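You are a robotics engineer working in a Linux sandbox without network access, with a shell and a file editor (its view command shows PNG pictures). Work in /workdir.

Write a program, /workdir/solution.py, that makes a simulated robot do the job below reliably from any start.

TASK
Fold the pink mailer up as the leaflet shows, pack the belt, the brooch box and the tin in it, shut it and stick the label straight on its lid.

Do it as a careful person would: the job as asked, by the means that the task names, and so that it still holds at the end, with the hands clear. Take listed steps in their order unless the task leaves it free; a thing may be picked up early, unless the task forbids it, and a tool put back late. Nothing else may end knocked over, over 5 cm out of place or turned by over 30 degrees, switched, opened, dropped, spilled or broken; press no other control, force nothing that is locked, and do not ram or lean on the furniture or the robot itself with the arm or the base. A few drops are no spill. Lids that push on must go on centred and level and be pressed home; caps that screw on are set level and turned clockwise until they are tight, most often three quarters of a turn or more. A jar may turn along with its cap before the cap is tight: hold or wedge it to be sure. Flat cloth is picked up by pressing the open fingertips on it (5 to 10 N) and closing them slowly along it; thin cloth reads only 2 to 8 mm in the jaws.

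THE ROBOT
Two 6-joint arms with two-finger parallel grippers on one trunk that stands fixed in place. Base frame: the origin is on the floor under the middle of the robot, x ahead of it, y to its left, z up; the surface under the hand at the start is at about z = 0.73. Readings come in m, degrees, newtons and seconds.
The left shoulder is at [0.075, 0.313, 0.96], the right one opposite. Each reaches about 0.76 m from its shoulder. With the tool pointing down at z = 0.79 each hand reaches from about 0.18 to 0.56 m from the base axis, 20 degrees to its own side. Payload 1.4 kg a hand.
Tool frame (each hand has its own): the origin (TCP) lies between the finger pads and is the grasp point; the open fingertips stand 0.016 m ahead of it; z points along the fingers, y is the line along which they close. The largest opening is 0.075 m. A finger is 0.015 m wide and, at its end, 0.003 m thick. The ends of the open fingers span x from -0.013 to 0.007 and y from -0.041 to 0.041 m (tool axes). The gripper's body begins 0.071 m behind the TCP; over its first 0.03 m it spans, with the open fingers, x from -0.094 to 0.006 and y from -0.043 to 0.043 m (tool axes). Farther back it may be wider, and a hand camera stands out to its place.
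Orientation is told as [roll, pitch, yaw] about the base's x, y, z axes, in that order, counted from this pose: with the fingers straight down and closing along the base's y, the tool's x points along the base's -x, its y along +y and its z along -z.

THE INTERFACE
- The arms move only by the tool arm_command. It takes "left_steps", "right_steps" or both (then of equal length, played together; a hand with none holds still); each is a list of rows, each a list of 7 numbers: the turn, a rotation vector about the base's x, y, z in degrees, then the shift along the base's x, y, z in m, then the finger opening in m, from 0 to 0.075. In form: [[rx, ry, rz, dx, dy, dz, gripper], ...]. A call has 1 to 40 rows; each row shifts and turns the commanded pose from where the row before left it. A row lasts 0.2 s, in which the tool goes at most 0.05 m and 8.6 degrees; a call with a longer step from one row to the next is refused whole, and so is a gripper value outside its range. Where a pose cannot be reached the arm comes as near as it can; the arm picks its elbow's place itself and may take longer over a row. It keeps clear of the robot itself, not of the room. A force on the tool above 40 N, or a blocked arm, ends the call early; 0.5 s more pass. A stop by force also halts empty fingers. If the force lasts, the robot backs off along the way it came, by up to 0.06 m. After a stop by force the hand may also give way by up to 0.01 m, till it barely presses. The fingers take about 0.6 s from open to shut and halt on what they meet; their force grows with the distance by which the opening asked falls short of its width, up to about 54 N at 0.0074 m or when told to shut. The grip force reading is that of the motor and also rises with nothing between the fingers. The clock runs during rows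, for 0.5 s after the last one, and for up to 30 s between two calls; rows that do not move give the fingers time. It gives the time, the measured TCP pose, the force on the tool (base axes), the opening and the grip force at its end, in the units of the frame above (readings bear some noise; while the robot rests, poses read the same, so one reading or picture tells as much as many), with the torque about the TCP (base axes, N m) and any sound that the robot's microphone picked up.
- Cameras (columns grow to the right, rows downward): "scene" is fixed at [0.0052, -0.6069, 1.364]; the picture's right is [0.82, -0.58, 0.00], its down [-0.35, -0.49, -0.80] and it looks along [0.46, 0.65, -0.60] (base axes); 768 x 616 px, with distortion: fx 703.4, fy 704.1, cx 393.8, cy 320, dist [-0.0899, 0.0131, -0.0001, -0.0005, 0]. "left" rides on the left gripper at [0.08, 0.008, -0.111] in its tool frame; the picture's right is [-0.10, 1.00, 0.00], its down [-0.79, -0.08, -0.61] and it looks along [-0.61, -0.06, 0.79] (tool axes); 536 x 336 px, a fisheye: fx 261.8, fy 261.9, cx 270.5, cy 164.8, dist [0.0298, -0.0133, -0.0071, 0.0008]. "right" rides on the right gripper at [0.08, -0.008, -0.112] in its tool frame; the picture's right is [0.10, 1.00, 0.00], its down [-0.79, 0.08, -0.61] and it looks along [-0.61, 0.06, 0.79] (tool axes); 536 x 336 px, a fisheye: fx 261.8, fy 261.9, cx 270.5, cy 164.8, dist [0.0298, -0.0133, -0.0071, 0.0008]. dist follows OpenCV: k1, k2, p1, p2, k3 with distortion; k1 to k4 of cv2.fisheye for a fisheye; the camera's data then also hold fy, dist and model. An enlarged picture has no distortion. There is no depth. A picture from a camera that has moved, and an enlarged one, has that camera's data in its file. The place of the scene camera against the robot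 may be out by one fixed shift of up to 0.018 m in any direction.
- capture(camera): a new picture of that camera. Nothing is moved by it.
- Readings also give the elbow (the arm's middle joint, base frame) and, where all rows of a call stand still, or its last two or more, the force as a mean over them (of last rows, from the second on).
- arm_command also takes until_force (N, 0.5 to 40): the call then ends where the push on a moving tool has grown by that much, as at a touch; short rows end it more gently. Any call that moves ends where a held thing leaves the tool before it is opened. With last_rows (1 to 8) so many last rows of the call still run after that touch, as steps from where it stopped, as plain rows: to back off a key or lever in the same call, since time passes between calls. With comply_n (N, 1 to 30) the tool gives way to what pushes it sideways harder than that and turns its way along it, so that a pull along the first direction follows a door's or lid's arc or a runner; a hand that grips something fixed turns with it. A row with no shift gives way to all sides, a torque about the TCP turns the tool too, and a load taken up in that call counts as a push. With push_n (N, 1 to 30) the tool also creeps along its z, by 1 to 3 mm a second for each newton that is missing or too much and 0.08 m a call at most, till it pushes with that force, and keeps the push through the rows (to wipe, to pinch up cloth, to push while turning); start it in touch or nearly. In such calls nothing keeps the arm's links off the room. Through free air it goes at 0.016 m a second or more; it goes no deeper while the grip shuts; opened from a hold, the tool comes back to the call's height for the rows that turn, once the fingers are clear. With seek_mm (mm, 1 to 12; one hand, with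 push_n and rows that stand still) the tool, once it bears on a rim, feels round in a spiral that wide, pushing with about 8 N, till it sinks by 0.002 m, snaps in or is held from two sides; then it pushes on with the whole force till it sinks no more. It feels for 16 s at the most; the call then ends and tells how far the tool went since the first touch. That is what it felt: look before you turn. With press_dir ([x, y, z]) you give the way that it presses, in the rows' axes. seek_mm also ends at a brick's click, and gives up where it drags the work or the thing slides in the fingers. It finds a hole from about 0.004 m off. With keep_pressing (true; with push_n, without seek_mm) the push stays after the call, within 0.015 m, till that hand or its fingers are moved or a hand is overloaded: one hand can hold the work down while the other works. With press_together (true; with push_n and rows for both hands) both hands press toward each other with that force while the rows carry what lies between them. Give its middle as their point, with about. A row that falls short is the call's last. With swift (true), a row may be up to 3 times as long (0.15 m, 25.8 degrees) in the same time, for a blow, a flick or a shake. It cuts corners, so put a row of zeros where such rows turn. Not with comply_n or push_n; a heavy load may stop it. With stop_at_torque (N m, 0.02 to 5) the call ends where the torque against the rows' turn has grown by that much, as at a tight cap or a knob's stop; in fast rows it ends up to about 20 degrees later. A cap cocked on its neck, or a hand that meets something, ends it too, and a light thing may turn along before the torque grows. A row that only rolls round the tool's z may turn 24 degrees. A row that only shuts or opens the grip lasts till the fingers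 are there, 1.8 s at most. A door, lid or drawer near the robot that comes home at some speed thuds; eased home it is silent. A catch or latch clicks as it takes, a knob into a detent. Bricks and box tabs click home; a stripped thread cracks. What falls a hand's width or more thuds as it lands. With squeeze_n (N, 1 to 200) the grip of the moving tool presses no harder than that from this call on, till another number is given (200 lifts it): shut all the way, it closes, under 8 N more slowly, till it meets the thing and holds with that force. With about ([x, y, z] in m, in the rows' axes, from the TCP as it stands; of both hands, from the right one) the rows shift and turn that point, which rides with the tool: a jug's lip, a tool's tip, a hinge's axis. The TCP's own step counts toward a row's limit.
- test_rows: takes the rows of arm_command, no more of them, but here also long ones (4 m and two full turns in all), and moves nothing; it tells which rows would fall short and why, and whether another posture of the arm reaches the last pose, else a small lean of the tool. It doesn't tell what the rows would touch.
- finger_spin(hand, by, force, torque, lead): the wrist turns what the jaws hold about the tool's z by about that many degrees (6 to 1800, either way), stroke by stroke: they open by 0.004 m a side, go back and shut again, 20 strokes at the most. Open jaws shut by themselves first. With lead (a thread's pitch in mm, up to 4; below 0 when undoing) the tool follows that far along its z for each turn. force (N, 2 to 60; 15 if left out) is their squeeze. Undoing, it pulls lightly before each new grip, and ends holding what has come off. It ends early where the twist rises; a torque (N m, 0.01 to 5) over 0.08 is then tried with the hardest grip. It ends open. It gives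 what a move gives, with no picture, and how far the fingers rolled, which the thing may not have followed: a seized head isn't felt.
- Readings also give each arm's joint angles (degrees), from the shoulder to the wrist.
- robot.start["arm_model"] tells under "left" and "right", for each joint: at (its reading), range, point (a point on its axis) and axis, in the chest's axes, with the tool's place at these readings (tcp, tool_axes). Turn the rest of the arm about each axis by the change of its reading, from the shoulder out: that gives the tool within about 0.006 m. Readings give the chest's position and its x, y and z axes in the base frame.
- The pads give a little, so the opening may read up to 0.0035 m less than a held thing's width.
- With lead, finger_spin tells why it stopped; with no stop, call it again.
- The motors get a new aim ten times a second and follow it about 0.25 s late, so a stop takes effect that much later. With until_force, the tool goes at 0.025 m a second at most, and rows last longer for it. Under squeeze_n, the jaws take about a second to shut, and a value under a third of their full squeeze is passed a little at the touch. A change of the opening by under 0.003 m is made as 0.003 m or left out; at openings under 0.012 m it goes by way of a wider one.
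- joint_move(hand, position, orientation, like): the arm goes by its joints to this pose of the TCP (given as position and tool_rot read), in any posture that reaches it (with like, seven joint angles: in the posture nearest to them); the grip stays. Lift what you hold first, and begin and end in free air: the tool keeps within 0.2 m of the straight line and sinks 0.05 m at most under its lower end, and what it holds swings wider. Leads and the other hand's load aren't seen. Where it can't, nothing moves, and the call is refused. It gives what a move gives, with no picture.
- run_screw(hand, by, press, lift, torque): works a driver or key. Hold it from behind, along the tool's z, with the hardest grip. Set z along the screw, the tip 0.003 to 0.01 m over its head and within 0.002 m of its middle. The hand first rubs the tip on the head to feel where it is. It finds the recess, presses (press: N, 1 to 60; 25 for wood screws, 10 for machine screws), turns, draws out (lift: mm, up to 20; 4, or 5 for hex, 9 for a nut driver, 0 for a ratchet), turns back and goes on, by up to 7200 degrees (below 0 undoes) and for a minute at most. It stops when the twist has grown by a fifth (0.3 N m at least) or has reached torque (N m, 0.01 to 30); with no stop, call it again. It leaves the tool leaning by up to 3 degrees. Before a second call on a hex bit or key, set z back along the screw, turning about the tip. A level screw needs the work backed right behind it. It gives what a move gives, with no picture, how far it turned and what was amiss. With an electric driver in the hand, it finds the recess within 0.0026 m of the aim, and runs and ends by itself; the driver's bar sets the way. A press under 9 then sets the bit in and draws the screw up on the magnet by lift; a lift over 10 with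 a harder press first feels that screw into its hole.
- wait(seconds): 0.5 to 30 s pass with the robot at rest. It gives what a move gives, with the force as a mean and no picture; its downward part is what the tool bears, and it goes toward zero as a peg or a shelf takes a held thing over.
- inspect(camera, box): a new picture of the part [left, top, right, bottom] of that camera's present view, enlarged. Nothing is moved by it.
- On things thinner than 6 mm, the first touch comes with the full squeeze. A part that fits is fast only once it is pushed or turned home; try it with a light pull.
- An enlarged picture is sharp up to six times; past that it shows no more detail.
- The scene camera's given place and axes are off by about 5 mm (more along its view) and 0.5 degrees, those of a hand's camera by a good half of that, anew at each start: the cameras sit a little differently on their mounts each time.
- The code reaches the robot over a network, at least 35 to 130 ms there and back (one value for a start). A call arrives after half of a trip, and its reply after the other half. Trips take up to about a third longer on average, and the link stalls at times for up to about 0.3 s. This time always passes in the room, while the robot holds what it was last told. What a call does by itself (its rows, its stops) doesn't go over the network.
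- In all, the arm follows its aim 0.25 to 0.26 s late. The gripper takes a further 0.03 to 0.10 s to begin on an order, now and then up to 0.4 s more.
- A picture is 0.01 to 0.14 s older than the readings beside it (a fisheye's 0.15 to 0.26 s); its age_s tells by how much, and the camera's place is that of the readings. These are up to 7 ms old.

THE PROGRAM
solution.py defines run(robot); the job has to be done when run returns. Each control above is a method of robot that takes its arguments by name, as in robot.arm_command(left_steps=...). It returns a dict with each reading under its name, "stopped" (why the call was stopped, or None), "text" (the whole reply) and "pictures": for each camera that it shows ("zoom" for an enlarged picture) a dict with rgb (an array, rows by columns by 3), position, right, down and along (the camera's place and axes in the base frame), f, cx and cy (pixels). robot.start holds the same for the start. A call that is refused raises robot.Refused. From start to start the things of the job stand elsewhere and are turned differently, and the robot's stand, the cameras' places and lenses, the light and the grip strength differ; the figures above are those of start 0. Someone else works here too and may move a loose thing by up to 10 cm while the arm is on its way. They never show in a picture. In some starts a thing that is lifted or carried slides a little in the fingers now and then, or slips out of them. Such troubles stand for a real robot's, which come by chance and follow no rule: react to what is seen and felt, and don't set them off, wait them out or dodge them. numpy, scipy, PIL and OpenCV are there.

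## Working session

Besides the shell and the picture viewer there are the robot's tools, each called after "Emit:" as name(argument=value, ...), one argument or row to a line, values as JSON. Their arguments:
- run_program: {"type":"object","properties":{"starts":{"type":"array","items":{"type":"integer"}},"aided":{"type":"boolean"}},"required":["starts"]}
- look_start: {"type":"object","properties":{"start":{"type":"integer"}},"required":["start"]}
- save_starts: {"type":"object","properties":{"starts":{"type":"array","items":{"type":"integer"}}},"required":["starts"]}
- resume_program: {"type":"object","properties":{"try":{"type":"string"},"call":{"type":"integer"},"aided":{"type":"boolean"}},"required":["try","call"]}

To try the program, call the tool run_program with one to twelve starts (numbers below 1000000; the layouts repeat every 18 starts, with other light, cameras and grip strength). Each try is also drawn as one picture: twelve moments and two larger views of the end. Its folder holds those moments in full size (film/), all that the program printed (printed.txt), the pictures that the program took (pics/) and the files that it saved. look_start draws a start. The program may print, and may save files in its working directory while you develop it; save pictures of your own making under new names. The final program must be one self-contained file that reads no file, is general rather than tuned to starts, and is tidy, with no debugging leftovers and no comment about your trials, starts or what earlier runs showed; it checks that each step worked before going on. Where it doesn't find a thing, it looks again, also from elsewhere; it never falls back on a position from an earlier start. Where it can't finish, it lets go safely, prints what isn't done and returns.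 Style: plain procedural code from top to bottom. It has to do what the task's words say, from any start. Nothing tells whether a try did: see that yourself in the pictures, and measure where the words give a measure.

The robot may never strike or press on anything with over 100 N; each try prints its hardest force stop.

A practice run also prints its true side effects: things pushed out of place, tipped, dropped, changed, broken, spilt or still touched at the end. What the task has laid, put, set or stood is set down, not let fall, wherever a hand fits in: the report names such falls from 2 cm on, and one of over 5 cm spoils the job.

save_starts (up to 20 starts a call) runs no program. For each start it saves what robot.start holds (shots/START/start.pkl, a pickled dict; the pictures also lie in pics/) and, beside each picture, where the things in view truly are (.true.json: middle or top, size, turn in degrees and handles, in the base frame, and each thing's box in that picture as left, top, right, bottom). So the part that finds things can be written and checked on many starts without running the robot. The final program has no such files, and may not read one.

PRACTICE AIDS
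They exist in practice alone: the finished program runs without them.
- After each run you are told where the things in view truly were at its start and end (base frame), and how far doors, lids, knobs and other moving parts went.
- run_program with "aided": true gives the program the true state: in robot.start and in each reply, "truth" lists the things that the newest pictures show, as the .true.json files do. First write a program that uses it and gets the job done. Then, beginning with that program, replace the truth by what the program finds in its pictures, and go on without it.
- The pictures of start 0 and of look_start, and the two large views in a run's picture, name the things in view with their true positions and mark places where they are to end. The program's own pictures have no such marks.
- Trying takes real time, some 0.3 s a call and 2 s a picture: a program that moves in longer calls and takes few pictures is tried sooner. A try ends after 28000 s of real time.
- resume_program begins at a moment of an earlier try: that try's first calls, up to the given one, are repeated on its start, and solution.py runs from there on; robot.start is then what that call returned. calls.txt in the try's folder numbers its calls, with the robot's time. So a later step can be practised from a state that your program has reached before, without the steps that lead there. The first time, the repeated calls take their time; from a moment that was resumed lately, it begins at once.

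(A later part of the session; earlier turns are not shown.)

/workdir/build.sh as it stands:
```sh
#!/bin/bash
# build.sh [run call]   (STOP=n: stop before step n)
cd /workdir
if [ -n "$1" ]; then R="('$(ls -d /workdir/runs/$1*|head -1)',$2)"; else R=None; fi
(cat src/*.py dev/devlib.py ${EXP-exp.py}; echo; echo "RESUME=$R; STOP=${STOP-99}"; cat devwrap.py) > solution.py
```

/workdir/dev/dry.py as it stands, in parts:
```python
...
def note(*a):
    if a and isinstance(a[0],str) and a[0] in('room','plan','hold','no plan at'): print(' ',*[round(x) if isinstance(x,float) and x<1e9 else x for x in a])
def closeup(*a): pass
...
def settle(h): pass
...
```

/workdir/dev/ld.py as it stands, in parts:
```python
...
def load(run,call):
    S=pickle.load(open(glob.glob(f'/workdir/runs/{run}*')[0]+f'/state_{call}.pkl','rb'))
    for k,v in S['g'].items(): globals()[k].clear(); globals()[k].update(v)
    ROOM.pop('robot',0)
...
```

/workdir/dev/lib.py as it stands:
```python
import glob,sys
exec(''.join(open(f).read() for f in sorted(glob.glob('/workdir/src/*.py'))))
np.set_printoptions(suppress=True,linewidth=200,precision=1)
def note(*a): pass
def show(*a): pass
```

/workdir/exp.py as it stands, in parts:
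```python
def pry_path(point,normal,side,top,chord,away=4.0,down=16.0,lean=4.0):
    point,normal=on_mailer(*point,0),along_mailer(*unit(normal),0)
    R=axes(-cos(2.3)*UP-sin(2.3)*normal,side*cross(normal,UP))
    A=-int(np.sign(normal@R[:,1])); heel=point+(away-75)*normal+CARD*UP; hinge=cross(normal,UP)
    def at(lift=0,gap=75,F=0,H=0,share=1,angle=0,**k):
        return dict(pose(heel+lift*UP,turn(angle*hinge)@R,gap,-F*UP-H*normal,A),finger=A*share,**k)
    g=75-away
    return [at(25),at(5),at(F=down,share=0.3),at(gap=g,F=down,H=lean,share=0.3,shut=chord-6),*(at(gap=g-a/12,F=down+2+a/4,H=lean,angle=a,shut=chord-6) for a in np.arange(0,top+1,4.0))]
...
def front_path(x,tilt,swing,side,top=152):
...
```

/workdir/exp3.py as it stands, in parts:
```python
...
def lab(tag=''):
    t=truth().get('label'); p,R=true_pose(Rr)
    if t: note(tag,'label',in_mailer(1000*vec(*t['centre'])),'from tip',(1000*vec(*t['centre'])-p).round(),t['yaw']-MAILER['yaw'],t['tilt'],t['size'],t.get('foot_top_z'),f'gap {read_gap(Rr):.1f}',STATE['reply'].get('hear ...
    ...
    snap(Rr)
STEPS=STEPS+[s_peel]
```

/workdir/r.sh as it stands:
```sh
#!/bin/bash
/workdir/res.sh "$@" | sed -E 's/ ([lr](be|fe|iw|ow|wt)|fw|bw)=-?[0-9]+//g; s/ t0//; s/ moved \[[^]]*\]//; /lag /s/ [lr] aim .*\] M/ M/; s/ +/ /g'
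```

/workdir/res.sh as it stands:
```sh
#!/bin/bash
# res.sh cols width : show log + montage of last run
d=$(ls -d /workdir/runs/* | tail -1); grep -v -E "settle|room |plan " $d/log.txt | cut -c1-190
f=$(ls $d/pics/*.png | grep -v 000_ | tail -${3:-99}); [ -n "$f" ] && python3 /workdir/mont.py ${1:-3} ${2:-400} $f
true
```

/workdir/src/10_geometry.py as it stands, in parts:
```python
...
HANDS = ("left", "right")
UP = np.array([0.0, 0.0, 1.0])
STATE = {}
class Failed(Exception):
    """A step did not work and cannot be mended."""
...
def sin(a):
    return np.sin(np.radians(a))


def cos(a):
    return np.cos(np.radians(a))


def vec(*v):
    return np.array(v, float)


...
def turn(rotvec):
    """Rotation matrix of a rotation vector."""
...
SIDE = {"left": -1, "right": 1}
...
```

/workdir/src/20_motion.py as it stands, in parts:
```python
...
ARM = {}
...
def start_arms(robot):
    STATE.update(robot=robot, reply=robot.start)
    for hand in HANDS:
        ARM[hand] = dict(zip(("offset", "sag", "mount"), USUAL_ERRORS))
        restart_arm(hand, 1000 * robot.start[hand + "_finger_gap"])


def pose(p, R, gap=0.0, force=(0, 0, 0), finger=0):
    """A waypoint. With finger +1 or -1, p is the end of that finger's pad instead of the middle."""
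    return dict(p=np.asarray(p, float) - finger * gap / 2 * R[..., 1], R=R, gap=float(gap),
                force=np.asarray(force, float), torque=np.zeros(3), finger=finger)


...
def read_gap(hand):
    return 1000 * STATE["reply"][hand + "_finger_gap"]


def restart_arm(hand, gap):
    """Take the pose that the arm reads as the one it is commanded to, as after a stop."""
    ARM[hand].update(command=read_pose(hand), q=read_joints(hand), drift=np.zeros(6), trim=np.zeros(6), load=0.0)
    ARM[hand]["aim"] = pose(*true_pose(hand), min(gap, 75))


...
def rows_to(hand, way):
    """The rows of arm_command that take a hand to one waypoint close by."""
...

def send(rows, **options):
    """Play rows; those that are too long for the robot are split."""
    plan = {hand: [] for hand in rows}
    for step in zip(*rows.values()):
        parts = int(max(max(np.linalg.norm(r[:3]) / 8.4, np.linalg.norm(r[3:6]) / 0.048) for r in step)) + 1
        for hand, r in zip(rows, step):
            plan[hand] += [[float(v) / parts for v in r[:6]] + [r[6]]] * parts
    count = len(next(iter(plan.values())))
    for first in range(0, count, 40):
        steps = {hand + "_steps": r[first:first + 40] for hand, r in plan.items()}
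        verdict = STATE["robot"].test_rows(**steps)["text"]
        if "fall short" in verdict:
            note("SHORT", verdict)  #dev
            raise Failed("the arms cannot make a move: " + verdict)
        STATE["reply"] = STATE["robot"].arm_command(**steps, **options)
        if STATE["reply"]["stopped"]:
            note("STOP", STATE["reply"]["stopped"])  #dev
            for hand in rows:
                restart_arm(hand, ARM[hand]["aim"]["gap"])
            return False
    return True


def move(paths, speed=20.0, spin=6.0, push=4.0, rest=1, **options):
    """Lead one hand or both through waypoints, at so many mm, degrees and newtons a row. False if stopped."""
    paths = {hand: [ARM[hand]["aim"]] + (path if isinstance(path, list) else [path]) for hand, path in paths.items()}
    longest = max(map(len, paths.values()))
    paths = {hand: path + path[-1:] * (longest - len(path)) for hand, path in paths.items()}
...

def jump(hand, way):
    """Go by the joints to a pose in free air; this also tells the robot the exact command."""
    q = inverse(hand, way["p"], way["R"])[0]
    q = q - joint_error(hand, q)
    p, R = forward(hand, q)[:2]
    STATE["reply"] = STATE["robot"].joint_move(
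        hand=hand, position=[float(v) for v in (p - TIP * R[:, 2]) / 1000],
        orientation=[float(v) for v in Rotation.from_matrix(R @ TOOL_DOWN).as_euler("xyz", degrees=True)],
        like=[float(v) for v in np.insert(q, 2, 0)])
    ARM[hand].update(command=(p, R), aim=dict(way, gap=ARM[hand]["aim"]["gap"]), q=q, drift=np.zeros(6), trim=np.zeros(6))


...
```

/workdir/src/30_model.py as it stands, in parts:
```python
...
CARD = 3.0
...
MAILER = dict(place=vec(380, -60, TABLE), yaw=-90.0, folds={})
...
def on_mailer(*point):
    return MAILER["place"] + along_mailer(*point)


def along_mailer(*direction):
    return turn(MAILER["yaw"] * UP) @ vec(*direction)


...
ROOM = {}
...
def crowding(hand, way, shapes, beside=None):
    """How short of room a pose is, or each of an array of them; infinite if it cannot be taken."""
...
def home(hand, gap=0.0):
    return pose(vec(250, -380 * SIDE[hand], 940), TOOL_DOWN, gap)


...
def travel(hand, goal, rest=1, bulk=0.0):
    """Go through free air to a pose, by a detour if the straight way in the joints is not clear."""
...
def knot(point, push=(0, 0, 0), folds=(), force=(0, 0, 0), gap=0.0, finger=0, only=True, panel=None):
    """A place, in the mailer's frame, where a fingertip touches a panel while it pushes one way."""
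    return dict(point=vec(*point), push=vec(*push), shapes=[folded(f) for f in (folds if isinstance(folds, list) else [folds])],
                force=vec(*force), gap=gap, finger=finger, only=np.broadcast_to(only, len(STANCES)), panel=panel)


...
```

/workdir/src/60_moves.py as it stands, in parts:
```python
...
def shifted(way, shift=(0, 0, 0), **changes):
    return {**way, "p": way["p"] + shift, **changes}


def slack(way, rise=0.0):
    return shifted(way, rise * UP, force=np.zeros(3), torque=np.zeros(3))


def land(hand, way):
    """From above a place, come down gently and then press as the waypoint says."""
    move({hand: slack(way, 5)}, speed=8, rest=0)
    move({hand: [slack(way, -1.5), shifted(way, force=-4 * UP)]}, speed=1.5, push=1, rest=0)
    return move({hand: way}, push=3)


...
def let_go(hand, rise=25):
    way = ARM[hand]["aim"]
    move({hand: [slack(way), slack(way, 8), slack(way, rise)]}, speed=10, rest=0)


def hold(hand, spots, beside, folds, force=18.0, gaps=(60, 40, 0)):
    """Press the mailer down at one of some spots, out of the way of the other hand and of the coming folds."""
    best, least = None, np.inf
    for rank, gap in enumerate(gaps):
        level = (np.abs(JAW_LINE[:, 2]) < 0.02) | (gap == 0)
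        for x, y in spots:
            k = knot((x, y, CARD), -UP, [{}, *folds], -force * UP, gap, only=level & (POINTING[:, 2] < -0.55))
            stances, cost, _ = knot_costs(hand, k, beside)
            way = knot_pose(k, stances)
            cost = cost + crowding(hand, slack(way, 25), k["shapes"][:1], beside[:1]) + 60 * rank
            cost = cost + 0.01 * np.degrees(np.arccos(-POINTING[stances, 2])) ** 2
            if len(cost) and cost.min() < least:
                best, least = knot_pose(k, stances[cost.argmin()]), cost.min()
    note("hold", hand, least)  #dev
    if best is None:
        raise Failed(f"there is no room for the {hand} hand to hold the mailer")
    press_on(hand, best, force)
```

View /workdir/tmp/a.png

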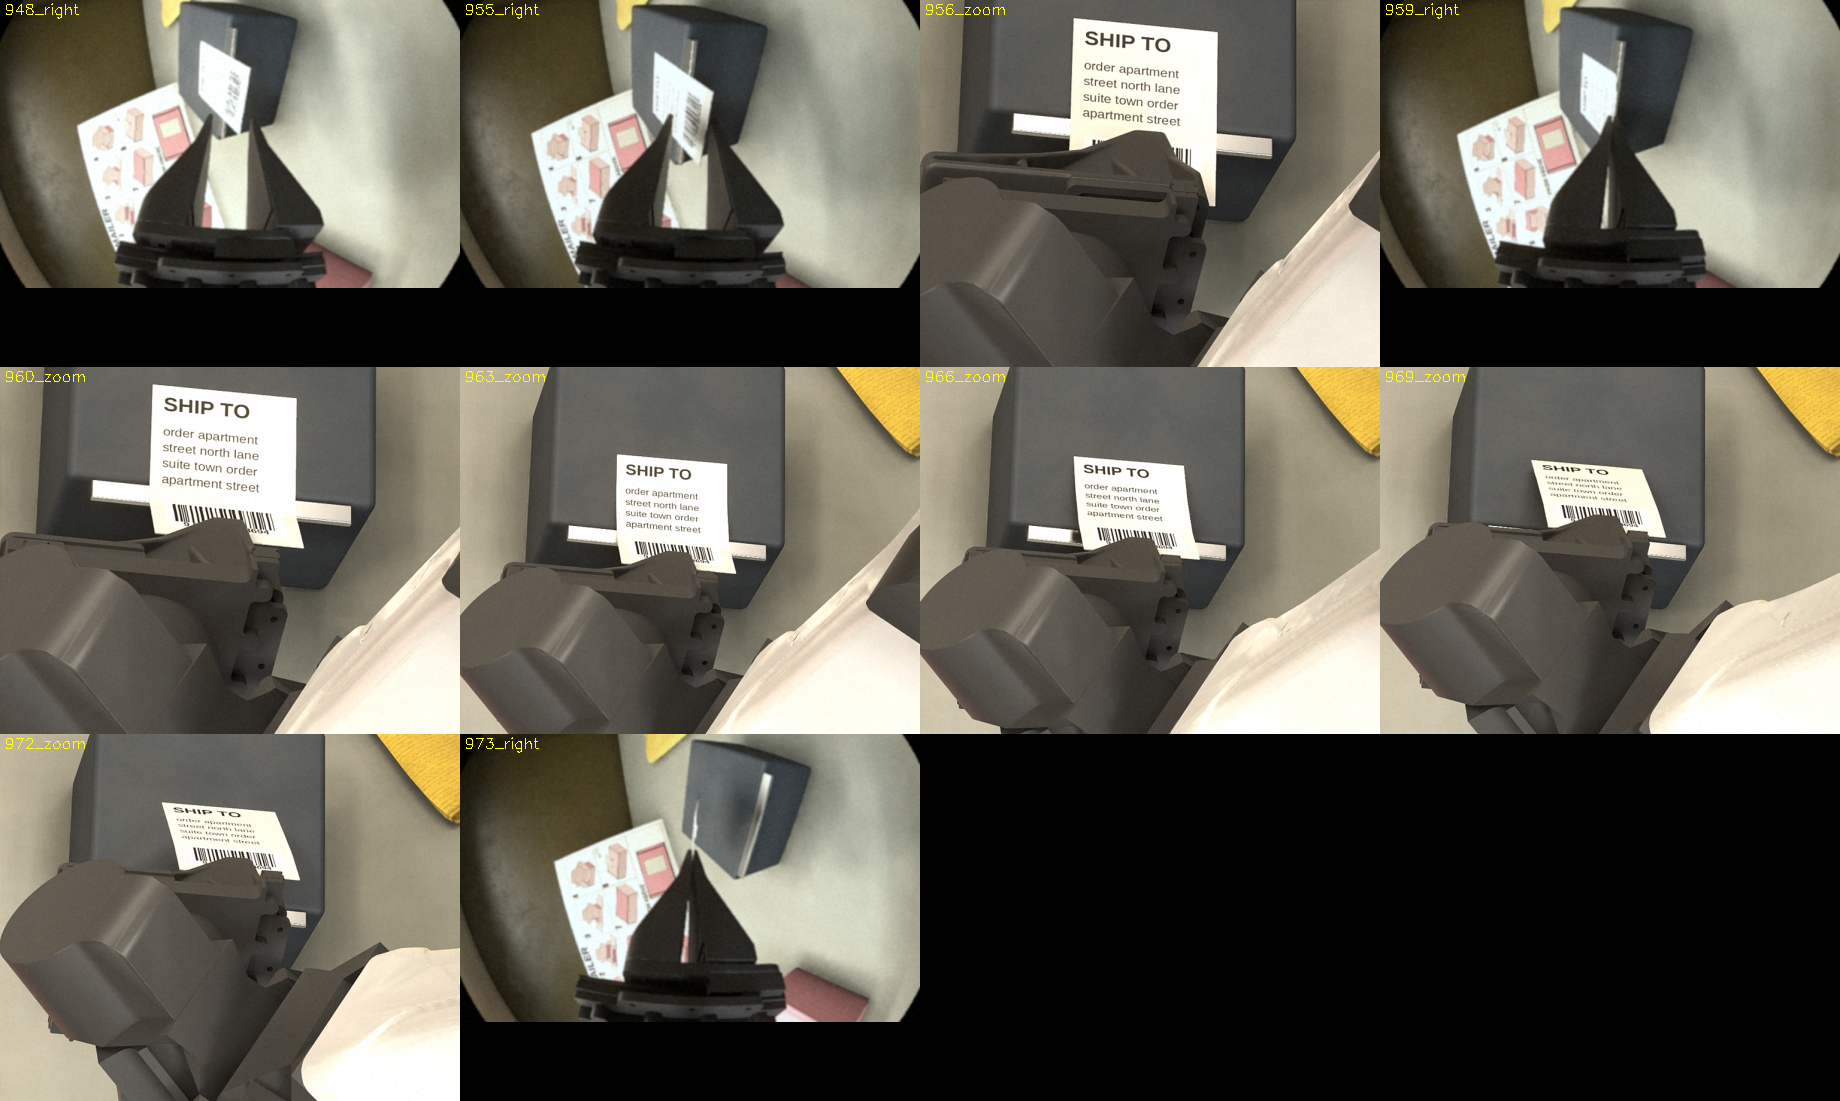

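```bash
cd /workdir
python3 - <<'E'
s=open('src/60_moves.py').read()
s=s.replace("for x, y in spots:\n            k = knot((x, y, CARD),","for spot in spots:\n            k = knot((*spot, CARD)[:3],")
open('src/60_moves.py','w').write(s)
s=open('exp3.py').read()
s=s.replace("STEPS=STEPS+[s_peel]","""def s_stick():
    held=ARM[Rr]['aim']; R=STATE['p'][3]['R']; X,top=23,62.5
    def at(a,rise=0,gap=0): return pose(on_mailer(X,38-62*cos(a),top+62*sin(a)+rise),R,gap)
    travel(Rr,at(36,25),bulk=10); settle(Rr); closeup(130); lab('over')
    move({Rr:[at(36),at(28),at(20),at(12),at(8)]},speed=3); closeup(130); lab('down')
    hold(L,[(X,22,top)],[at(8),shifted(at(8,gap=14),-50*R[:,2])],[],force=6,gaps=(24,0)); closeup(130); lab('held')
    w=at(8,3,10); move({Rr:w},rest=3); closeup(130); lab('open')
    for d in (8,16,30): move({Rr:shifted(w,along_mailer(0,-d,0))},speed=2); closeup(130); lab(f'back {d}')
    move({Rr:shifted(w,along_mailer(0,-45,30))}); travel(Rr,home(Rr)); closeup(130); lab('gone')
    w=ARM[L]['aim']
    for y in (8,-6,-20,-32,33):
        v=shifted(w,along_mailer(0,y-22,0)); move({L:[slack(ARM[L]['aim']),slack(ARM[L]['aim'],7),slack(v,7)]},speed=6,rest=0); land(L,v); lab(f'press {y}')
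    let_go(L); travel(L,home(L)); closeup(130); lab('end')
STEPS=STEPS+[s_peel,s_stick]""")
open('exp3.py','w').write(s)
E
EXP="exp.py exp2.py exp3.py" python3 dev/dry.py 066 901; EXP="exp.py exp2.py exp3.py" ./build.sh 066 901
```

```text
-- s_stick
  hold left 0
    press p[23. 22. 62.] tilt0 head0 cam-45 gap24 ik24 room159 +hands24 cardshort-2@[ 4.  2. -3.]
```

Emit:
resume_program(
  try="066_start13",
  call=901,
  aided=true,
)

```text
start 13: the program ran to its end; ended at 1122 s after 83 calls; force stops 0; side effects: none; picture: runs/067_start13/film.png
truly, at the start (base frame, m): pink mailer middle [0.347, -0.066, 0.731], turned -88.0 degrees; belt middle [0.309, 0.276, 0.744], turned -87.0 degrees; pink mailer inside top [0.351, -0.066, 0.733], turned -88.0 degrees; brooch box middle [0.389, 0.281, 0.744], turned -83.0 degrees; tin middle [0.469, 0.285, 0.744], turned -87.0 degrees; label middle [0.414, -0.302, 0.805], turned -121.0 degrees; pink mailer front wall middle [0.263, -0.068, 0.731], turned to 0.0 degrees (shut 90.0, open 0.0); pink mailer back wall middle [0.432, -0.064, 0.731], turned to -0.0 degrees (shut 90.0, open 0.0); pink mailer right outer wall middle [0.35, -0.185, 0.731], turned to -0.0 degrees (shut 90.0, open 0.0); pink mailer right front ear middle [0.267, -0.177, 0.731], turned to -0.0 degrees (shut 90.0, open 0.0); pink mailer left outer wall middle [0.344, 0.053, 0.731], turned to -0.0 degrees (shut 90.0, open 0.0); pink mailer left front ear middle [0.261, 0.041, 0.731], turned to -0.0 degrees (shut 90.0, open 0.0); pink mailer right wall top middle [0.351, -0.219, 0.731], turned to 0.0 degrees (shut 90.0, open 0.0); pink mailer right back ear middle [0.433, -0.172, 0.731], turned to 0.0 degrees (shut 90.0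, open 0.0); pink mailer left back ear middle [0.427, 0.045, 0.731], turned to 0.0 degrees (shut 90.0, open 0.0); pink mailer left wall top middle [0.343, 0.087, 0.731], turned to 0.0 degrees (shut 90.0, open 0.0)
truly, at the end (base frame, m): pink mailer middle [0.367, -0.019, 0.731], turned -93.0 degrees; label middle [0.371, -0.045, 0.792], turned -94.0 degrees; label feeder middle [0.453, -0.326, 0.767], turned -122.0 degrees; order tray middle [0.389, 0.281, 0.736], turned -87.0 degrees; pink mailer right wall top middle [0.363, -0.104, 0.793], turned to 81.9 degrees (shut 90.0, open 0.0); pink mailer right front ear middle [0.332, -0.102, 0.761], turned to 89.5 degrees (shut 90.0, open 0.0); pink mailer right outer wall middle [0.363, -0.107, 0.762], turned to 89.6 degrees (shut 90.0, open 0.0); pink mailer right inner wall middle [0.363, -0.1, 0.763], turned to 97.4 degrees (shut 90.0, open 0.0); pink mailer right lid wing middle [0.364, -0.096, 0.768], turned to 90.0 degrees (shut 90.0, open 0.0); pink mailer left wall top middle [0.372, 0.066, 0.793], turned to 79.9 degrees (shut 90.0, open 0.0); pink mailer left front ear middle [0.341, 0.068, 0.761], turned to 89.5 degrees (shut 90.0, open 0.0); pink mailer left outer wall middle [0.372, 0.07, 0.762], turned to 89.6 degrees (shut 90.0, open 0.0); pink mailer left inner wall middle [0.371, 0.063, 0.764], turned to 99.3 degrees (shut 90.0, open 0.0); pink mailer left lid wing middle [0.372, 0.058, 0.768], turned to 90.7 degrees (shut 90.0, open 0.0); pink mailer lid middle [0.368, -0.019, 0.79], turned to 91.5 degrees (shut 90.0, open 0.0); pink mailer front wall middle [0.313, -0.016, 0.762], turned to 89.4 degrees (shut 90.0, open 0.0)
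truly, parts that move: pink mailer front wall turns from 90 (shut) to 0 (open) degrees: 0 at the start, 0 to 89.4 on the way, 89.4 at the end; pink mailer back wall turns from 90 (shut) to 0 (open) degrees: -0 at the start, -0 to 91 on the way, 91 at the end; pink mailer right outer wall turns from 90 (shut) to 0 (open) degrees: -0 at the start, -0 to 89.6 on the way, 89.6 at the end; pink mailer right front ear turns from 90 (shut) to 0 (open) degrees: -0 at the start, -0 to 89.5 on the way, 89.5 at the end; pink mailer left outer wall turns from 90 (shut) to 0 (open) degrees: -0 at the start, -0 to 89.6 on the way, 89.6 at the end; pink mailer left front ear turns from 90 (shut) to 0 (open) degrees: -0 at the start, -0 to 89.5 on the way, 89.5 at the end; pink mailer right wall top turns from 90 (shut) to 0 (open) degrees: 0 at the start, 0 to 81.9 on the way, 81.9 at the end; pink mailer right back ear turns from 90 (shut) to 0 (open) degrees: 0 at the start, 0 to 0 on the way, 0 at the end
```

```bash
cd /workdir; ./r.sh 3 600 9
```

```text
901 ===== 17 s_stick
908 over label [ 22.7 6.9 105.7] from tip [ 19. -1. -17.] -0.1 36 [0.056, 0.076, 0.0] [0.813, 0.858] gap 0.4 
911 down label [25.9 4.1 67.7] from tip [25. -4. -3.] -0.1 5 [0.056, 0.076, 0.0] [0.791, 0.805] gap 0.4 
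911 hold left 0.0
919 press l aim [23. 22. 62.5] is [25.9 22.7 62.5] M[367 -19 731] -93 llw=91 l=91 rlw=90 tf=88
920 held label [24.9 4. 67.7] from tip [25. -3. -3.] -0.1 3 [0.056, 0.076, 0.0] [0.791, 0.805] gap 0.4 
923 open label [25. 2. 65.7] from tip [25. -1. -7.] -0.1 3 [0.056, 0.076, 0.0] [0.791, 0.801] gap 10.3 
926 back 8 label [25. 2. 63.7] from tip [33. -2. -9.] -0.1 3 [0.056, 0.076, 0.0] [0.791, 0.797] gap 10.3 
929 back 16 label [25. 2. 61.7] from tip [ 41. -4. -11.] -0.1 3 [0.056, 0.076, 0.0] [0.791, 0.794] gap 10.3 
932 back 30 label [25. 2. 61.7] from tip [ 55. -4. -11.] -0.1 3 [0.056, 0.076, 0.0] [0.791, 0.794] gap 10.3 
939 gone label [25. 2. 61.7] from tip [ 120. 335. -146.] -0.1 3 [0.056, 0.076, 0.0] [0.791, 0.794] gap 0.0 
947 press 8 label [25. 2. 61.7] from tip [ 120. 335. -146.] -0.1 3 [0.056, 0.076, 0.0] [0.791, 0.794] gap 0.0 
955 press -6 label [25. 2. 61.7] from tip [ 120. 335. -146.] -0.1 3 [0.056, 0.076, 0.0] [0.791, 0.794] gap 0.0 
963 press -20 label [25. 2. 61.7] from tip [ 120. 335. -146.] -0.1 3 [0.056, 0.076, 0.0] [0.791, 0.794] gap 0.0 
971 press -32 label [25. 2. 61.7] from tip [ 121. 335. -145.] -0.1 3 [0.056, 0.076, 0.0] [0.79, 0.794] gap 0.0 
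979 press 33 label [25. 2. 61.7] from tip [ 121. 334. -145.] -0.1 3 [0.056, 0.076, 0.0] [0.79, 0.794] gap 0.0 
984 end label [25. 2. 61.7] from tip [ 121. 334. -145.] -0.1 3 [0.056, 0.076, 0.0] [0.79, 0.794] gap 0.0 
984 ===== 18 
```

View /workdir/tmp/a.png

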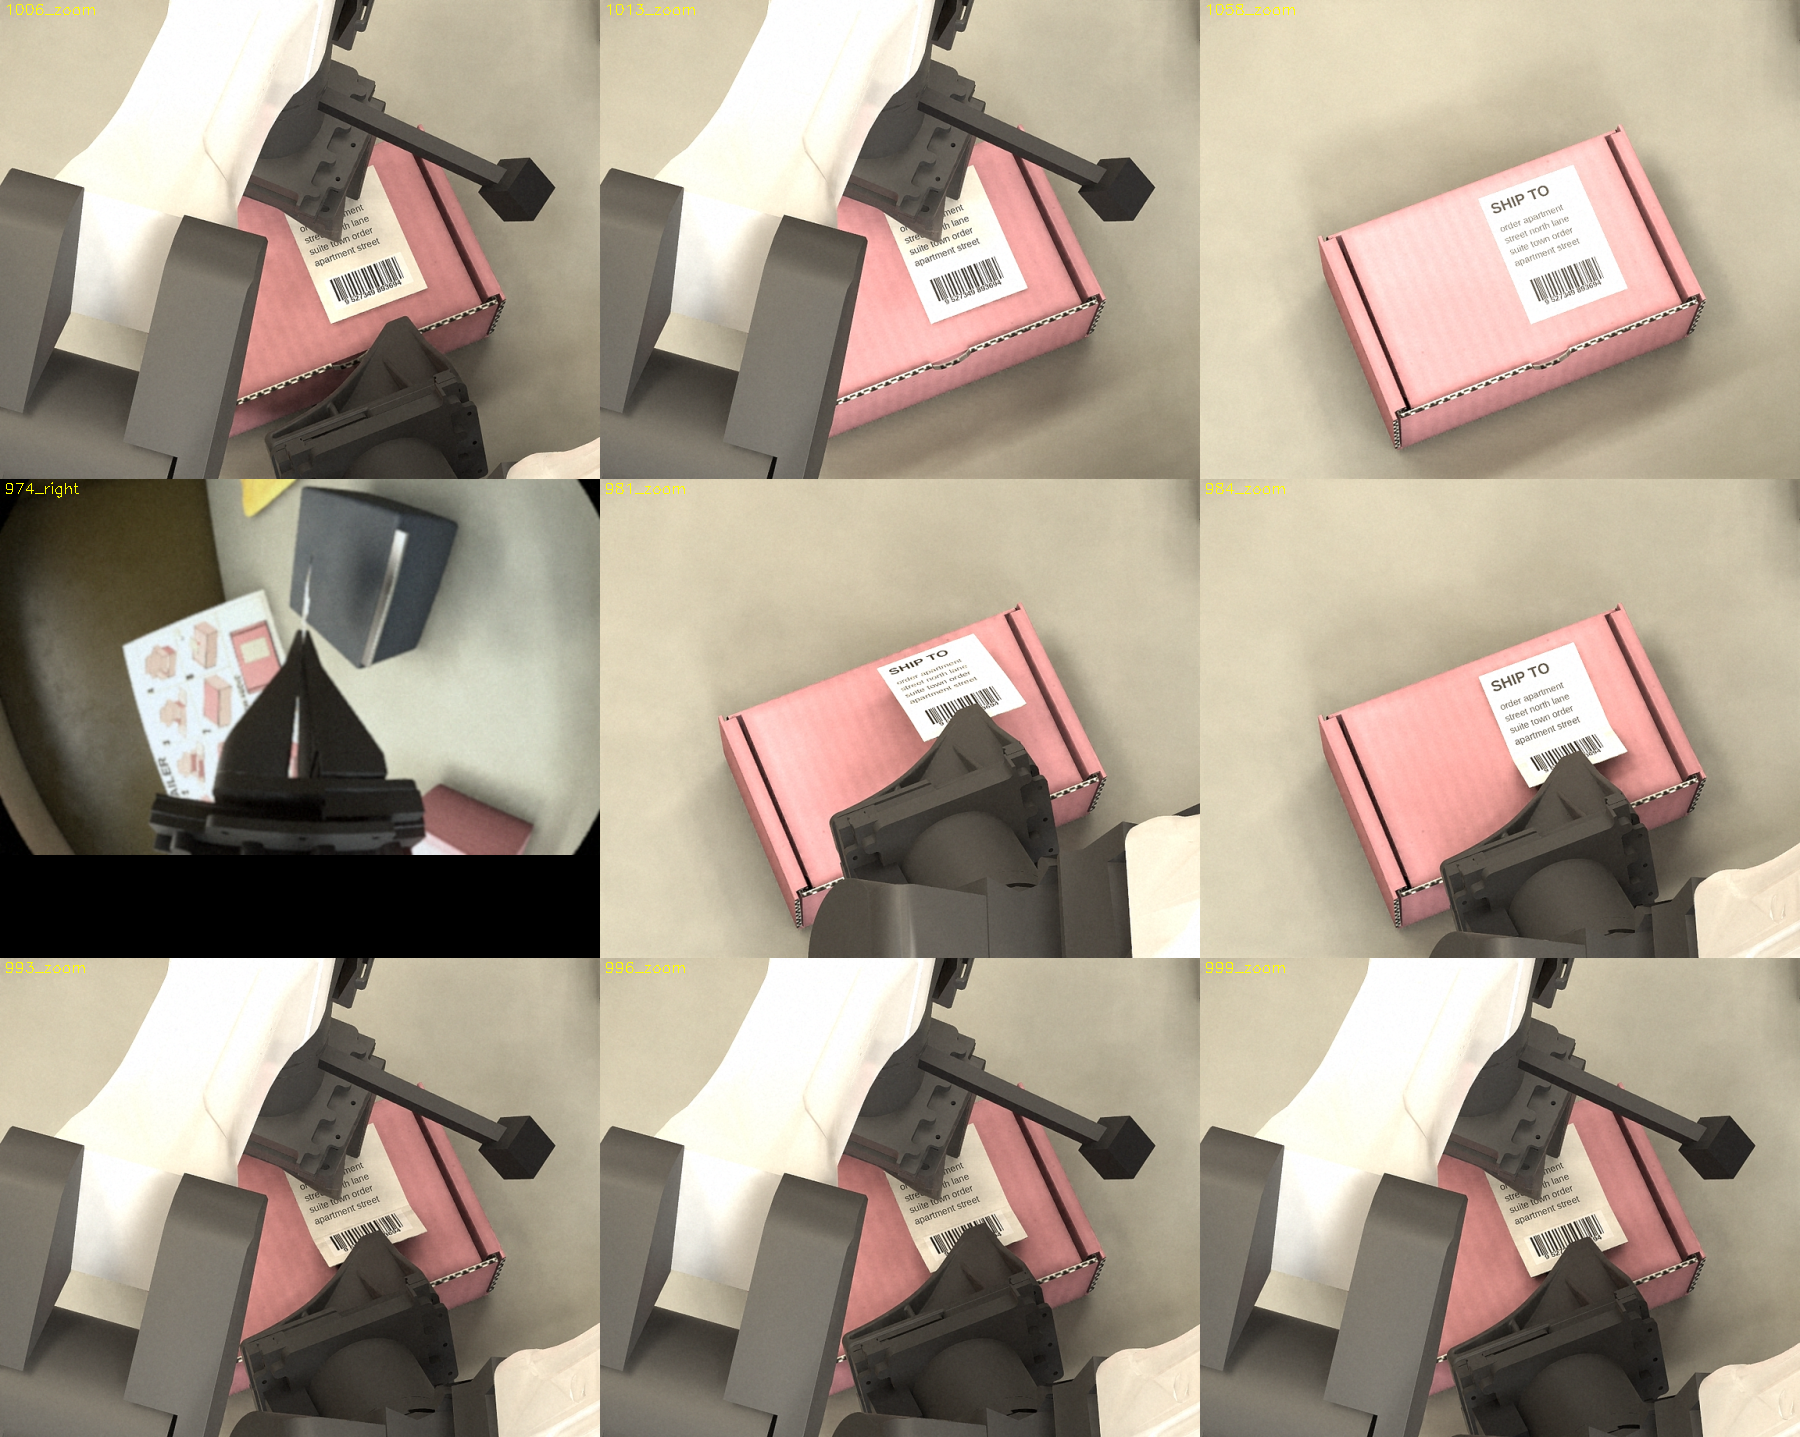

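```bash
cd /workdir
for r in 031 052 064 067; do d=$(ls -d runs/$r*); ls -l --time-style=+%T $d/state_* $d/film.png $d/log.txt | awk '{print $6,$7}'; tail -1 $d/calls.txt | cut -c1-100; done; ls runs/067*; cat dev/explain.py | head -40
python3 - <<'E'
import json,glob
for i in range(18):
    T={}
    for f in glob.glob(f'/workdir/shots/{i}/pics/*.true.json'):
        for t in json.load(open(f))['things']: T[t['name']]=t
    print(i,[(n[:7],[round(1000*c) for c in T[n]['centre'][:2]],T[n].get('yaw')) for n in ('belt','brooch box','tin','mailer leaflet','order tray') if n in T])
E
```

```text
00:00:00 runs/031_start13/film.png
14:49:20 runs/031_start13/log.txt
14:46:00 runs/031_start13/state_0.pkl
14:47:50 runs/031_start13/state_140.pkl
14:48:25 runs/031_start13/state_186.pkl
14:49:20 runs/031_start13/state_236.pkl
236 285.5 s inspect
00:00:00 runs/052_start13/film.png
16:31:45 runs/052_start13/log.txt
16:30:17 runs/052_start13/state_458.pkl
16:30:38 runs/052_start13/state_477.pkl
16:31:11 runs/052_start13/state_492.pkl
16:31:45 runs/052_start13/state_520.pkl
520 674.9 s inspect
00:00:00 runs/064_start13/film.png
17:41:00 runs/064_start13/log.txt
17:39:34 runs/064_start13/state_755.pkl
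17:40:25 runs/064_start13/state_820.pkl
17:41:00 runs/064_start13/state_865.pkl
865 1010.6 s inspect
00:00:00 runs/067_start13/film.png
17:49:40 runs/067_start13/log.txt
17:48:24 runs/067_start13/state_901.pkl
17:49:40 runs/067_start13/state_984.pkl
984 1121.6 s inspect
calls.txt
film
film.png
log.txt
pics
printed.txt
replies.pkl
solution.py
state_901.pkl
state_984.pkl
def describe(w):
    z=w['R'][:,2]@turn(MAILER['yaw']*UP); x=w['R'][:,0]@turn(MAILER['yaw']*UP)
    return f"p{in_mailer(w['p']).round()} tilt{np.degrees(np.arccos(-z[2])):.0f} head{np.degrees(np.arctan2(z[1],z[0])):.0f} cam{np.degrees(np.arctan2(x[1],x[0])):.0f} gap{w['gap']:.0f}"
def terms(hand,w,shapes,beside=None):
    o=as_commanded(hand,w); b=arm_balls(hand,w); beside=[ARM[other(hand)]['aim']] if beside is None else beside
    c=np.max([CARD_ROOM-card_gaps(b,f) for f in shapes],0) if shapes else np.zeros(1)
    return f"ik{min(inverse(hand,w['p'],w['R'])[1],inverse(hand,o['p'],o['R'])[1]):.0f} room{room_gaps(hand,w,[]).min():.0f} +hands{room_gaps(hand,w,beside).min():.0f} cardshort{c.max():.0f}@{GRIPPER[min(c.argmax(),len(GRIPPER)-1),:3].round()}"
import os
V=os.environ.get('V')
_plan=plan
def plan(hand,knots,beside=None):
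    ways=_plan(hand,knots,beside)
    for i,(k,w) in enumerate(zip(knots,ways)):
        if V or i in(0,len(ways)-1): print('   ',i,describe(w),terms(hand,w,k['shapes'],beside))
    return ways
_press_on=press_on
def press_on(hand,way,force):
    print('    press',describe(way),terms(hand,way,[folded()])); _press_on(hand,way,force)
_roomiest=roomiest
def roomiest(hand,paths,shapes=None,beside=None):
    paths=list(paths); sh=[folded()] if shapes is None else shapes
    try: p=_roomiest(hand,paths,shapes,beside); show=[p]
    except Failed: p=None; show=paths[:6]
    for q in show:
        w=max(q,key=lambda w:crowding(hand,w,sh,beside)); print('    worst',describe(w),terms(hand,w,sh,beside))
    if p is None: sys.exit()
    return p
_knot_costs=knot_costs
def knot_costs(hand,k,beside=None):
    r=_knot_costs(hand,k,beside)
    if not len(r[0]):
        st=np.flatnonzero(k['only']); print('   no stance at',k['point'],'of',len(st))
        for i in st[::max(1,len(st)//5)][:6]:
            w=knot_pose(k,i); print('      ',describe(w),terms(hand,w,k['shapes'],beside))
    return r
0 [('belt', [543, 235], 26.0), ('brooch ', [507, 307], 30.0), ('tin', [472, 378], 26.0)]
1 [('belt', [566, 288], 66.0), ('brooch ', [492, 320], 70.0), ('tin', [419, 352], 66.0), ('order t', [492, 320], 66.0)]
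2 [('belt', [188, 490], -145.0), ('brooch ', [234, 425], -141.0), ('tin', [280, 360], -145.0), ('order t', [234, 425], -145.0)]
3 [('belt', [349, 296], -5.0), ('brooch ', [355, 376], -1.0), ('tin', [362, 456], -5.0), ('order t', [355, 376], -5.0)]
4 [('belt', [441, 300], -43.0), ('brooch ', [495, 359], -39.0), ('tin', [550, 417], -43.0)]
5 [('belt', [373, 278], -96.0), ('brooch ', [452, 270], -92.0), ('tin', [532, 262], -96.0)]
6 [('belt', [440, 280], -64.0), ('brooch ', [512, 315], -60.0), ('tin', [584, 350], -64.0)]
7 [('belt', [618, 167], -1.0), ('brooch ', [619, 247], 3.0), ('tin', [620, 327], -1.0)]
8 [('belt', [577, 314], 40.0), ('brooch ', [525, 375], 44.0), ('tin', [473, 436], 40.0), ('order t', [525, 375], 40.0)]
9 [('belt', [456, 426], 131.0), ('brooch ', [396, 373], 135.0), ('tin', [336, 320], 131.0), ('order t', [396, 373], 131.0)]
10 [('belt', [605, 311], 79.0), ('brooch ', [526, 326], 83.0), ('tin', [448, 341], 79.0)]
11 [('belt', [475, 192], -64.0), ('brooch ', [547, 226], -60.0), ('tin', [619, 261], -64.0)]
12 [('belt', [277, 217], -90.0), ('brooch ', [357, 217], -86.0), ('tin', [437, 218], -90.0), ('order t', [357, 217], -90.0)]
13 [('belt', [309, 276], -87.0), ('brooch ', [389, 281], -83.0), ('tin', [469, 285], -87.0)]
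14 [('belt', [397, 133], 3.0), ('brooch ', [393, 213], 7.0), ('tin', [389, 293], 3.0), ('order t', [393, 213], 3.0)]
15 [('belt', [529, 120], -4.0), ('brooch ', [535, 200], 0.0), ('tin', [540, 279], -4.0)]
16 [('belt', [361, 319], -96.0), ('brooch ', [440, 311], -92.0), ('tin', [520, 304], -96.0), ('order t', [440, 311], -96.0)]
17 [('belt', [737, 320], 81.0), ('brooch ', [658, 333], 85.0), ('tin', [579, 346], 81.0)]
```

```bash
cd /workdir; cat > dev/layouts.py <<'E'
MAIL=[(393,-79,-114),(470,-51,-54),(272,52,-105),(342,-30,-108),(344,-44,-98),(410,-113,-86),(333,-42,-52),(461,-117,-95),(501,-44,-52),(297,-24,-96),(330,-8,-109),(459,-152,-127),(312,-157,-88),(347,-66,-88),(433,-158,-78),(377,-116,-81),(414,-95,-99),(442,-47,-81)]
LAB=[(451,-351,-120),(540,-382,-89),(340,-265,-69),(427,-259,-116),(395,-343,-86),(438,-447,-64),(377,-314,-119),(489,-442,-93),(479,-348,-80),(390,-288,-75),(421,-247,-110),(475,-451,-90),(313,-470,-100),(414,-302,-121),(428,-461,-113),(462,-370,-107),(493,-339,-94),(542,-240,-121)]
TRAY=[(507,307,26),(492,320,66),(234,425,-145),(355,376,-5),(495,359,-43),(452,270,-96),(512,315,-64),(619,247,-1),(525,375,40),(396,373,131),(526,326,79),(547,226,-64),(357,217,-90),(389,281,-87),(393,213,3),(535,200,-4),(440,311,-96),(658,333,81)]
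EDGE=[232,290,121,187,204,275,148,324,316,159,174,276,179,214,286,235,272,300]
def set_layout(i):
    x,y,a=MAIL[i]; MAILER.update(place=vec(x,y,730),yaw=float(a),folds={})
    x,y,a=LAB[i]; ROOM['feeder']=(vec(x,y,767)+turn(a*UP)@vec(0,45,0),a,vec(60,59,38)); ROOM['label']=(vec(x,y,805),a,vec(28,38,1))
    x,y,a=TRAY[i]; ROOM['tray']=(vec(x,y,741),a,vec(55,130,11))
E
cat > tmp/t1.py <<'E'
exec(open('/workdir/dev/lib.py').read()); exec(open('/workdir/dev/layouts.py').read()); exec(open('/workdir/exp.py').read())
import pickle
class Rb: start=pickle.load(open('/workdir/shots/16/start.pkl','rb'))
start_arms(Rb())
for h in HANDS: rows_to(h,home(h))
def cost(hand,paths,shapes):
    best=np.inf
    for p in paths:
        w={k:np.array([q[k] for q in p]) for k in('p','R','force','torque')}
        c=max(crowding(hand,w,shapes,[]) for w in p[::3]+p[-1:]); best=min(best,c)
        if best<40: break
    return best
for i in range(18):
    set_layout(i); out=[]
    for hand in HANDS:
        s=SIDE[hand]
        for x in (-60,-30,30,60):
            a=cost(hand,[pry_path((x,-114.7),(0,-1),sd,24,61) for sd in (1,-1)],[])
            b=cost(hand,[front_path(x,t,sw*s,side) for t in (25,20,16) for sw in (0,15) for side in (1,-1)],[])
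            out.append(f'{a:4.0f}/{b:<4.0f}')
        out.append('|')
    print(f'{i:2}',MAIL[i],*out)
E
time python3 tmp/t1.py
```

```text
 0 (393, -79, -114)    3/0     121/0     inf/0     inf/3    |    0/0       0/0       0/0       0/0    |
 1 (470, -51, -54)  160/0     inf/19    inf/inf   inf/inf  |   21/0      35/0      21/0      35/0    |
 2 (272, 52, -105)  inf/inf   inf/inf   inf/inf   inf/inf  |  inf/inf   inf/inf   inf/inf   inf/inf  |
 3 (342, -30, -108)    0/15      0/10     89/372   447/inf  |    0/0       0/0       0/33      0/158  |
 4 (344, -44, -98)    0/34      0/42      0/324   inf/inf  |    0/0       0/3       0/5       0/51   |
 5 (410, -113, -86)  inf/0     inf/0     inf/0     inf/inf  |    0/0       0/0      31/0       0/0    |
 6 (333, -42, -52)  310/393     0/1       0/185   inf/inf  |  306/inf     0/310     0/0       0/0    |
 7 (461, -117, -95)  inf/0     inf/0     inf/0     inf/inf  |   64/0       0/0       0/0       0/0    |
 8 (501, -44, -52)  inf/0     inf/inf   inf/inf   inf/inf  |  inf/0     inf/0     inf/0     inf/0    |
 9 (297, -24, -96)  inf/inf   inf/inf   inf/inf   inf/inf  |  inf/inf   inf/inf   inf/inf   inf/inf  |
10 (330, -8, -109)    0/27      4/52    inf/inf   inf/inf  |    0/0       0/0       0/237    12/inf  |
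11 (459, -152, -127)  inf/0     inf/0     inf/0     inf/0    |   18/0       0/0       0/0       0/0    |
12 (312, -157, -88)  409/inf   inf/inf   inf/inf   inf/inf  |  638/inf   547/inf   228/inf   169/inf  |
13 (347, -66, -88)    0/12      0/4     inf/29    inf/15   |    0/6       0/1       0/11      0/4    |
14 (433, -158, -78)  inf/0     inf/328   inf/inf   inf/inf  |    0/7       0/0       0/0       0/0    |
15 (377, -116, -81)    0/0     inf/0     inf/0     inf/inf  |    0/0       0/0       0/2       0/1    |
16 (414, -95, -99)  inf/0     inf/0     inf/0     inf/0    |    0/0       0/0       0/0       0/0    |
17 (442, -47, -81)   11/0     inf/0     inf/0     inf/0    |  inf/0      47/0       0/0       0/11   |
real	0m30.211s
user	0m29.935s
sys	0m0.136s
```

```bash
cd /workdir; python3 - <<'E'
import pickle,glob,re,collections
seen=collections.Counter(); ex={}
for f in sorted(glob.glob('runs/0[3-6]*/replies.pkl')):
    fh=open(f,'rb')
    while True:
        try: n,k,kw,r=pickle.load(fh)
        except EOFError: break
        if isinstance(r,dict) and r.get('stopped'):
            key=re.sub(r'[\d.]+','#',r['stopped'])[:60]; seen[key]+=1; ex[key]=(f,n,{a:(len(b) if isinstance(b,list) else b) for a,b in kw.items()},r['stopped'],r['text'][:420],[x for x in r if not x.startswith(('left','right'))])
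print(seen)
for v in ex.values(): print(v)
E
grep -h "STOP" runs/0[3-6]*/log.txt | cut -c1-60 | wc -l; grep -h -B1 "STOP" runs/0[4-6]*/log.txt | cut -c1-90 | head -40
```

```text
18
442 roll 28.9 [] l aim [-58.8   0.   33.9] is [-61.3   5.9  37.5] M[356 -66 732] -89 t0 bw
444 STOP stopped in row 6 (left hand): the held thing left the tool; the commanded pose is
--
421 down 14 31.5  [-9.1, 7.4, 31.7] l aim [-77.5  32.   12. ] is [-47.5  70.3  61.8] M[354
423 STOP stopped in row 4 (left hand): the force on the tool passed its limit at 40 N (the
424 down 22 30.0  [-1.0, 1.2, 2.8] l aim [-57.3  75.7  69.8] is [-49.4  76.2  71. ] M[357 
426 STOP stopped in row 19 (left hand): the force on the tool passed its limit at 41 N (th
427 down 27 20.9  [-0.5, 1.8, 2.2] l aim [-61.8  81.9  74. ] is [-58.4  82.2  74.5] M[359 
429 STOP stopped in row 21 (left hand): the force on the tool passed its limit at 41 N (th
430 down 31 0.0  [-0.8, 1.9, 2.8] l aim [-64.5  94.3  81.4] is [-71.4  93.5  80.2] M[358 -
432 STOP stopped in row 30 (left hand): the force on the tool passed its limit at 40 N (th
--
440 room right 99.316754469643
444 STOP stopped in row 5 (left hand): the arm was blocked (hand on something outside); th
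--
472 down 31 3.8  [-4.6, 1.2, 22.9] r aim [77.5 32.  11. ] is [76.9 42.9 16.7] M[316 -19 73
478 STOP stopped in row 13 (left hand): the held thing left the tool; the commanded pose i
--
433 roll 61.9 l aim [-45.1  21.   72.6] is [-39.8  13.9  70.9] M[350 -21 731] -90 t0 bw=79
435 STOP stopped in row 14 (left hand): the held thing left the tool; the commanded pose i
436 roll 13.7  l aim [-74.2  38.8  38.3] is [-74.4  38.8  38.3] M[351 -20 732] -91 t0 bw=8
438 STOP stopped in row 7 (left hand): the held thing left the tool; the commanded pose is
--
442 down 12 8.4 56.3  [-10.8, 4.3, 31.5] l aim [-77.5  32.   12. ] is [-76.9  42.4  34.4] 
444 STOP stopped in row 3 (left hand): the force on the tool passed its limit at 41 N (the
445 down 18 8.4 56.6  [-0.8, 0.6, 0.9] l aim [-75.4  44.5  38.6] is [-78.2  44.5  38.6] M[
447 STOP stopped in row 10 (left hand): the force on the tool passed its limit at 44 N (th
448 down 24 8.4 56.6  [-0.7, 0.8, 0.6] l aim [-75.1  47.1  39.5] is [-77.9  47.1  39.6] M[
450 STOP stopped in row 10 (left hand): the force on the tool passed its limit at 44 N (th
451 down 24 8.4 56.7  [0.5, 0.9, -0.1] l aim [-74.3  49.7  39.2] is [-77.1  49.7  39.2] M[
453 STOP stopped in row 10 (left hand): the force on the tool passed its limit at 41 N (th
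--
445 down 18 8.7 29.9  [-9.3, 3.6, 32.1] l aim [-79.5  32.   11. ] is [-78.4  41.4  26.8] M
447 STOP stopped in row 4 (left hand): the force on the tool passed its limit at 40 N (the
448 down 24 8.7 30.5  [-1.1, -0.1, 2.0] l aim [-79.3  43.6  31.3] is [-79.9  43.6  31.3] M
450 STOP stopped in row 11 (left hand): the force on the tool passed its limit at 42 N (th
451 down 24 8.7 30.1  [0.6, -0.3, 0.6] l aim [-78.2  47.6  30.9] is [-78.8  47.6  30.9] M[
453 STOP stopped in row 12 (left hand): the force on the tool passed its limit at 43 N (th
--
766 lid 66.5  r aim [  0. -60.  64.] is [-14.6 -22.6  94.7] M[319  -9 736] -94 t5 bw=90 fwTraceback (most recent call last):
  File "<stdin>", line 6, in <module>
ValueError: not enough values to unpack (expected 4, got 3)
```

```bash
cd /workdir; python3 - <<'E'
import pickle,glob,re,collections
seen=collections.Counter(); ex={}
for f in sorted(glob.glob('runs/0[3-6]*/replies.pkl')):
    fh=open(f,'rb')
    while True:
        try: t=pickle.load(fh)
        except EOFError: break
        if len(t)!=4: continue
        n,k,kw,r=t
        if isinstance(r,dict) and r.get('stopped'):
            key=re.sub(r'[\d.]+|left|right','#',r['stopped'])[:50]; seen[key]+=1; ex[key]=(f,n,{a:(len(b) if isinstance(b,list) else b) for a,b in kw.items()},r['stopped'],[x for x in r if not x.startswith(('left','right'))])
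        if k=='test_rows': tr=r['text']
print(seen)
for v in ex.values(): print(v)
print(tr)
E
```

```text
Counter({'stopped in row # (# hand): the force on the tool p': 12, 'stopped in row # (# hand): the held thing # the to': 5, 'stopped in row # (# hand): the arm was blocked (ha': 1})
('runs/056_start13/replies.pkl', 768, {'right_steps': 7}, 'stopped in row 7 (right hand): the held thing left the tool; the commanded pose is now the measured one', ['stopped', 'text', 'time', 'chest position', 'chest axes', 'stopped in row 7 (right hand)', 'truth', 'pictures'])
('runs/060_start13/replies.pkl', 819, {'right_steps': 5}, 'stopped in row 5 (right hand): the force on the tool passed its limit at 40 N (the readings are from after the stop); the commanded pose is now the measured one', ['stopped', 'text', 'time', 'chest position', 'chest axes', 'stops so far', 'stopped in row 5 (right hand)', 'truth', 'pictures'])
('runs/044_start13/replies.pkl', 444, {'left_steps': 5}, 'stopped in row 5 (left hand): the arm was blocked (hand on something outside); the commanded pose is now the measured one', ['stopped', 'text', 'time', 'chest position', 'chest axes', 'stops so far', 'stopped in row 5 (left hand)', 'truth', 'pictures'])
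every row is in reach
```

```bash
cd /workdir; mkdir -p old; cp -r src old/src_067; cp exp.py exp2.py exp3.py old/; grep -h "pinched\|upright\|^[0-9]* up \|grip " runs/0[3-6]*/log.txt | awk '{print $2,$3}' | sort | uniq -c | sort -k2 | tr '\n' ';'
python3 - <<'E'
s=open('src/20_motion.py').read()
a=s.index('def send('); b=s.index('def jump(')
s=s[:a]+'''def send(rows, **options):
    """Play rows, split where they are too long for the robot. Gives how many were played before any stop."""
    parts, numbers = {hand: [] for hand in rows}, []
    for number, step in enumerate(zip(*rows.values())):
        count = int(max(max(np.linalg.norm(r[:3]) / 8.4, np.linalg.norm(r[3:6]) / 0.048) for r in step)) + 1
        numbers += [number] * count
        for hand, r in zip(rows, step):
            parts[hand] += [[float(v) / count for v in r[:6]] + [r[6]]] * count
    for first in range(0, len(numbers), 40):
        steps = {hand + "_steps": r[first:first + 40] for hand, r in parts.items()}
        verdict = STATE["robot"].test_rows(**steps)["text"]
        if "fall short" not in verdict:
            STATE["reply"] = STATE["robot"].arm_command(**steps, **options)
            STATE["heard"] += STATE["reply"].get("heard") or ""
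            if not STATE["reply"]["stopped"]:
                continue
        for hand in rows:
            restart_arm(hand, ARM[hand]["aim"]["gap"] if "fall short" not in verdict else read_gap(hand))
        if "fall short" in verdict:
            for hand in rows:
                jump(hand, ARM[hand]["aim"]) if False else None  #dev
            raise Failed("the arms cannot make a move: " + verdict)
        note("STOP", STATE["reply"]["stopped"][:70])  #dev
        row = re.search(r"row (\\d+)", STATE["reply"]["stopped"])
        return numbers[first + int(row[1]) - 1] if row else numbers[first]
    return numbers[-1] + 1
'''+s[b:]
E
```

```text
      1 grip 44.8;      1 grip 49.4;      1 grip 50.9;      2 pinched 1.9;     13 pinched 2.3;      6 pinched 2.7;      1 up 10;      1 up 100;      1 up 140;      1 up 22;      1 up 40;      1 up 61.6;      1 up 62.3;      1 up 65;      1 up 66.1;      2 up 66.9;      1 upright 2.3;
```

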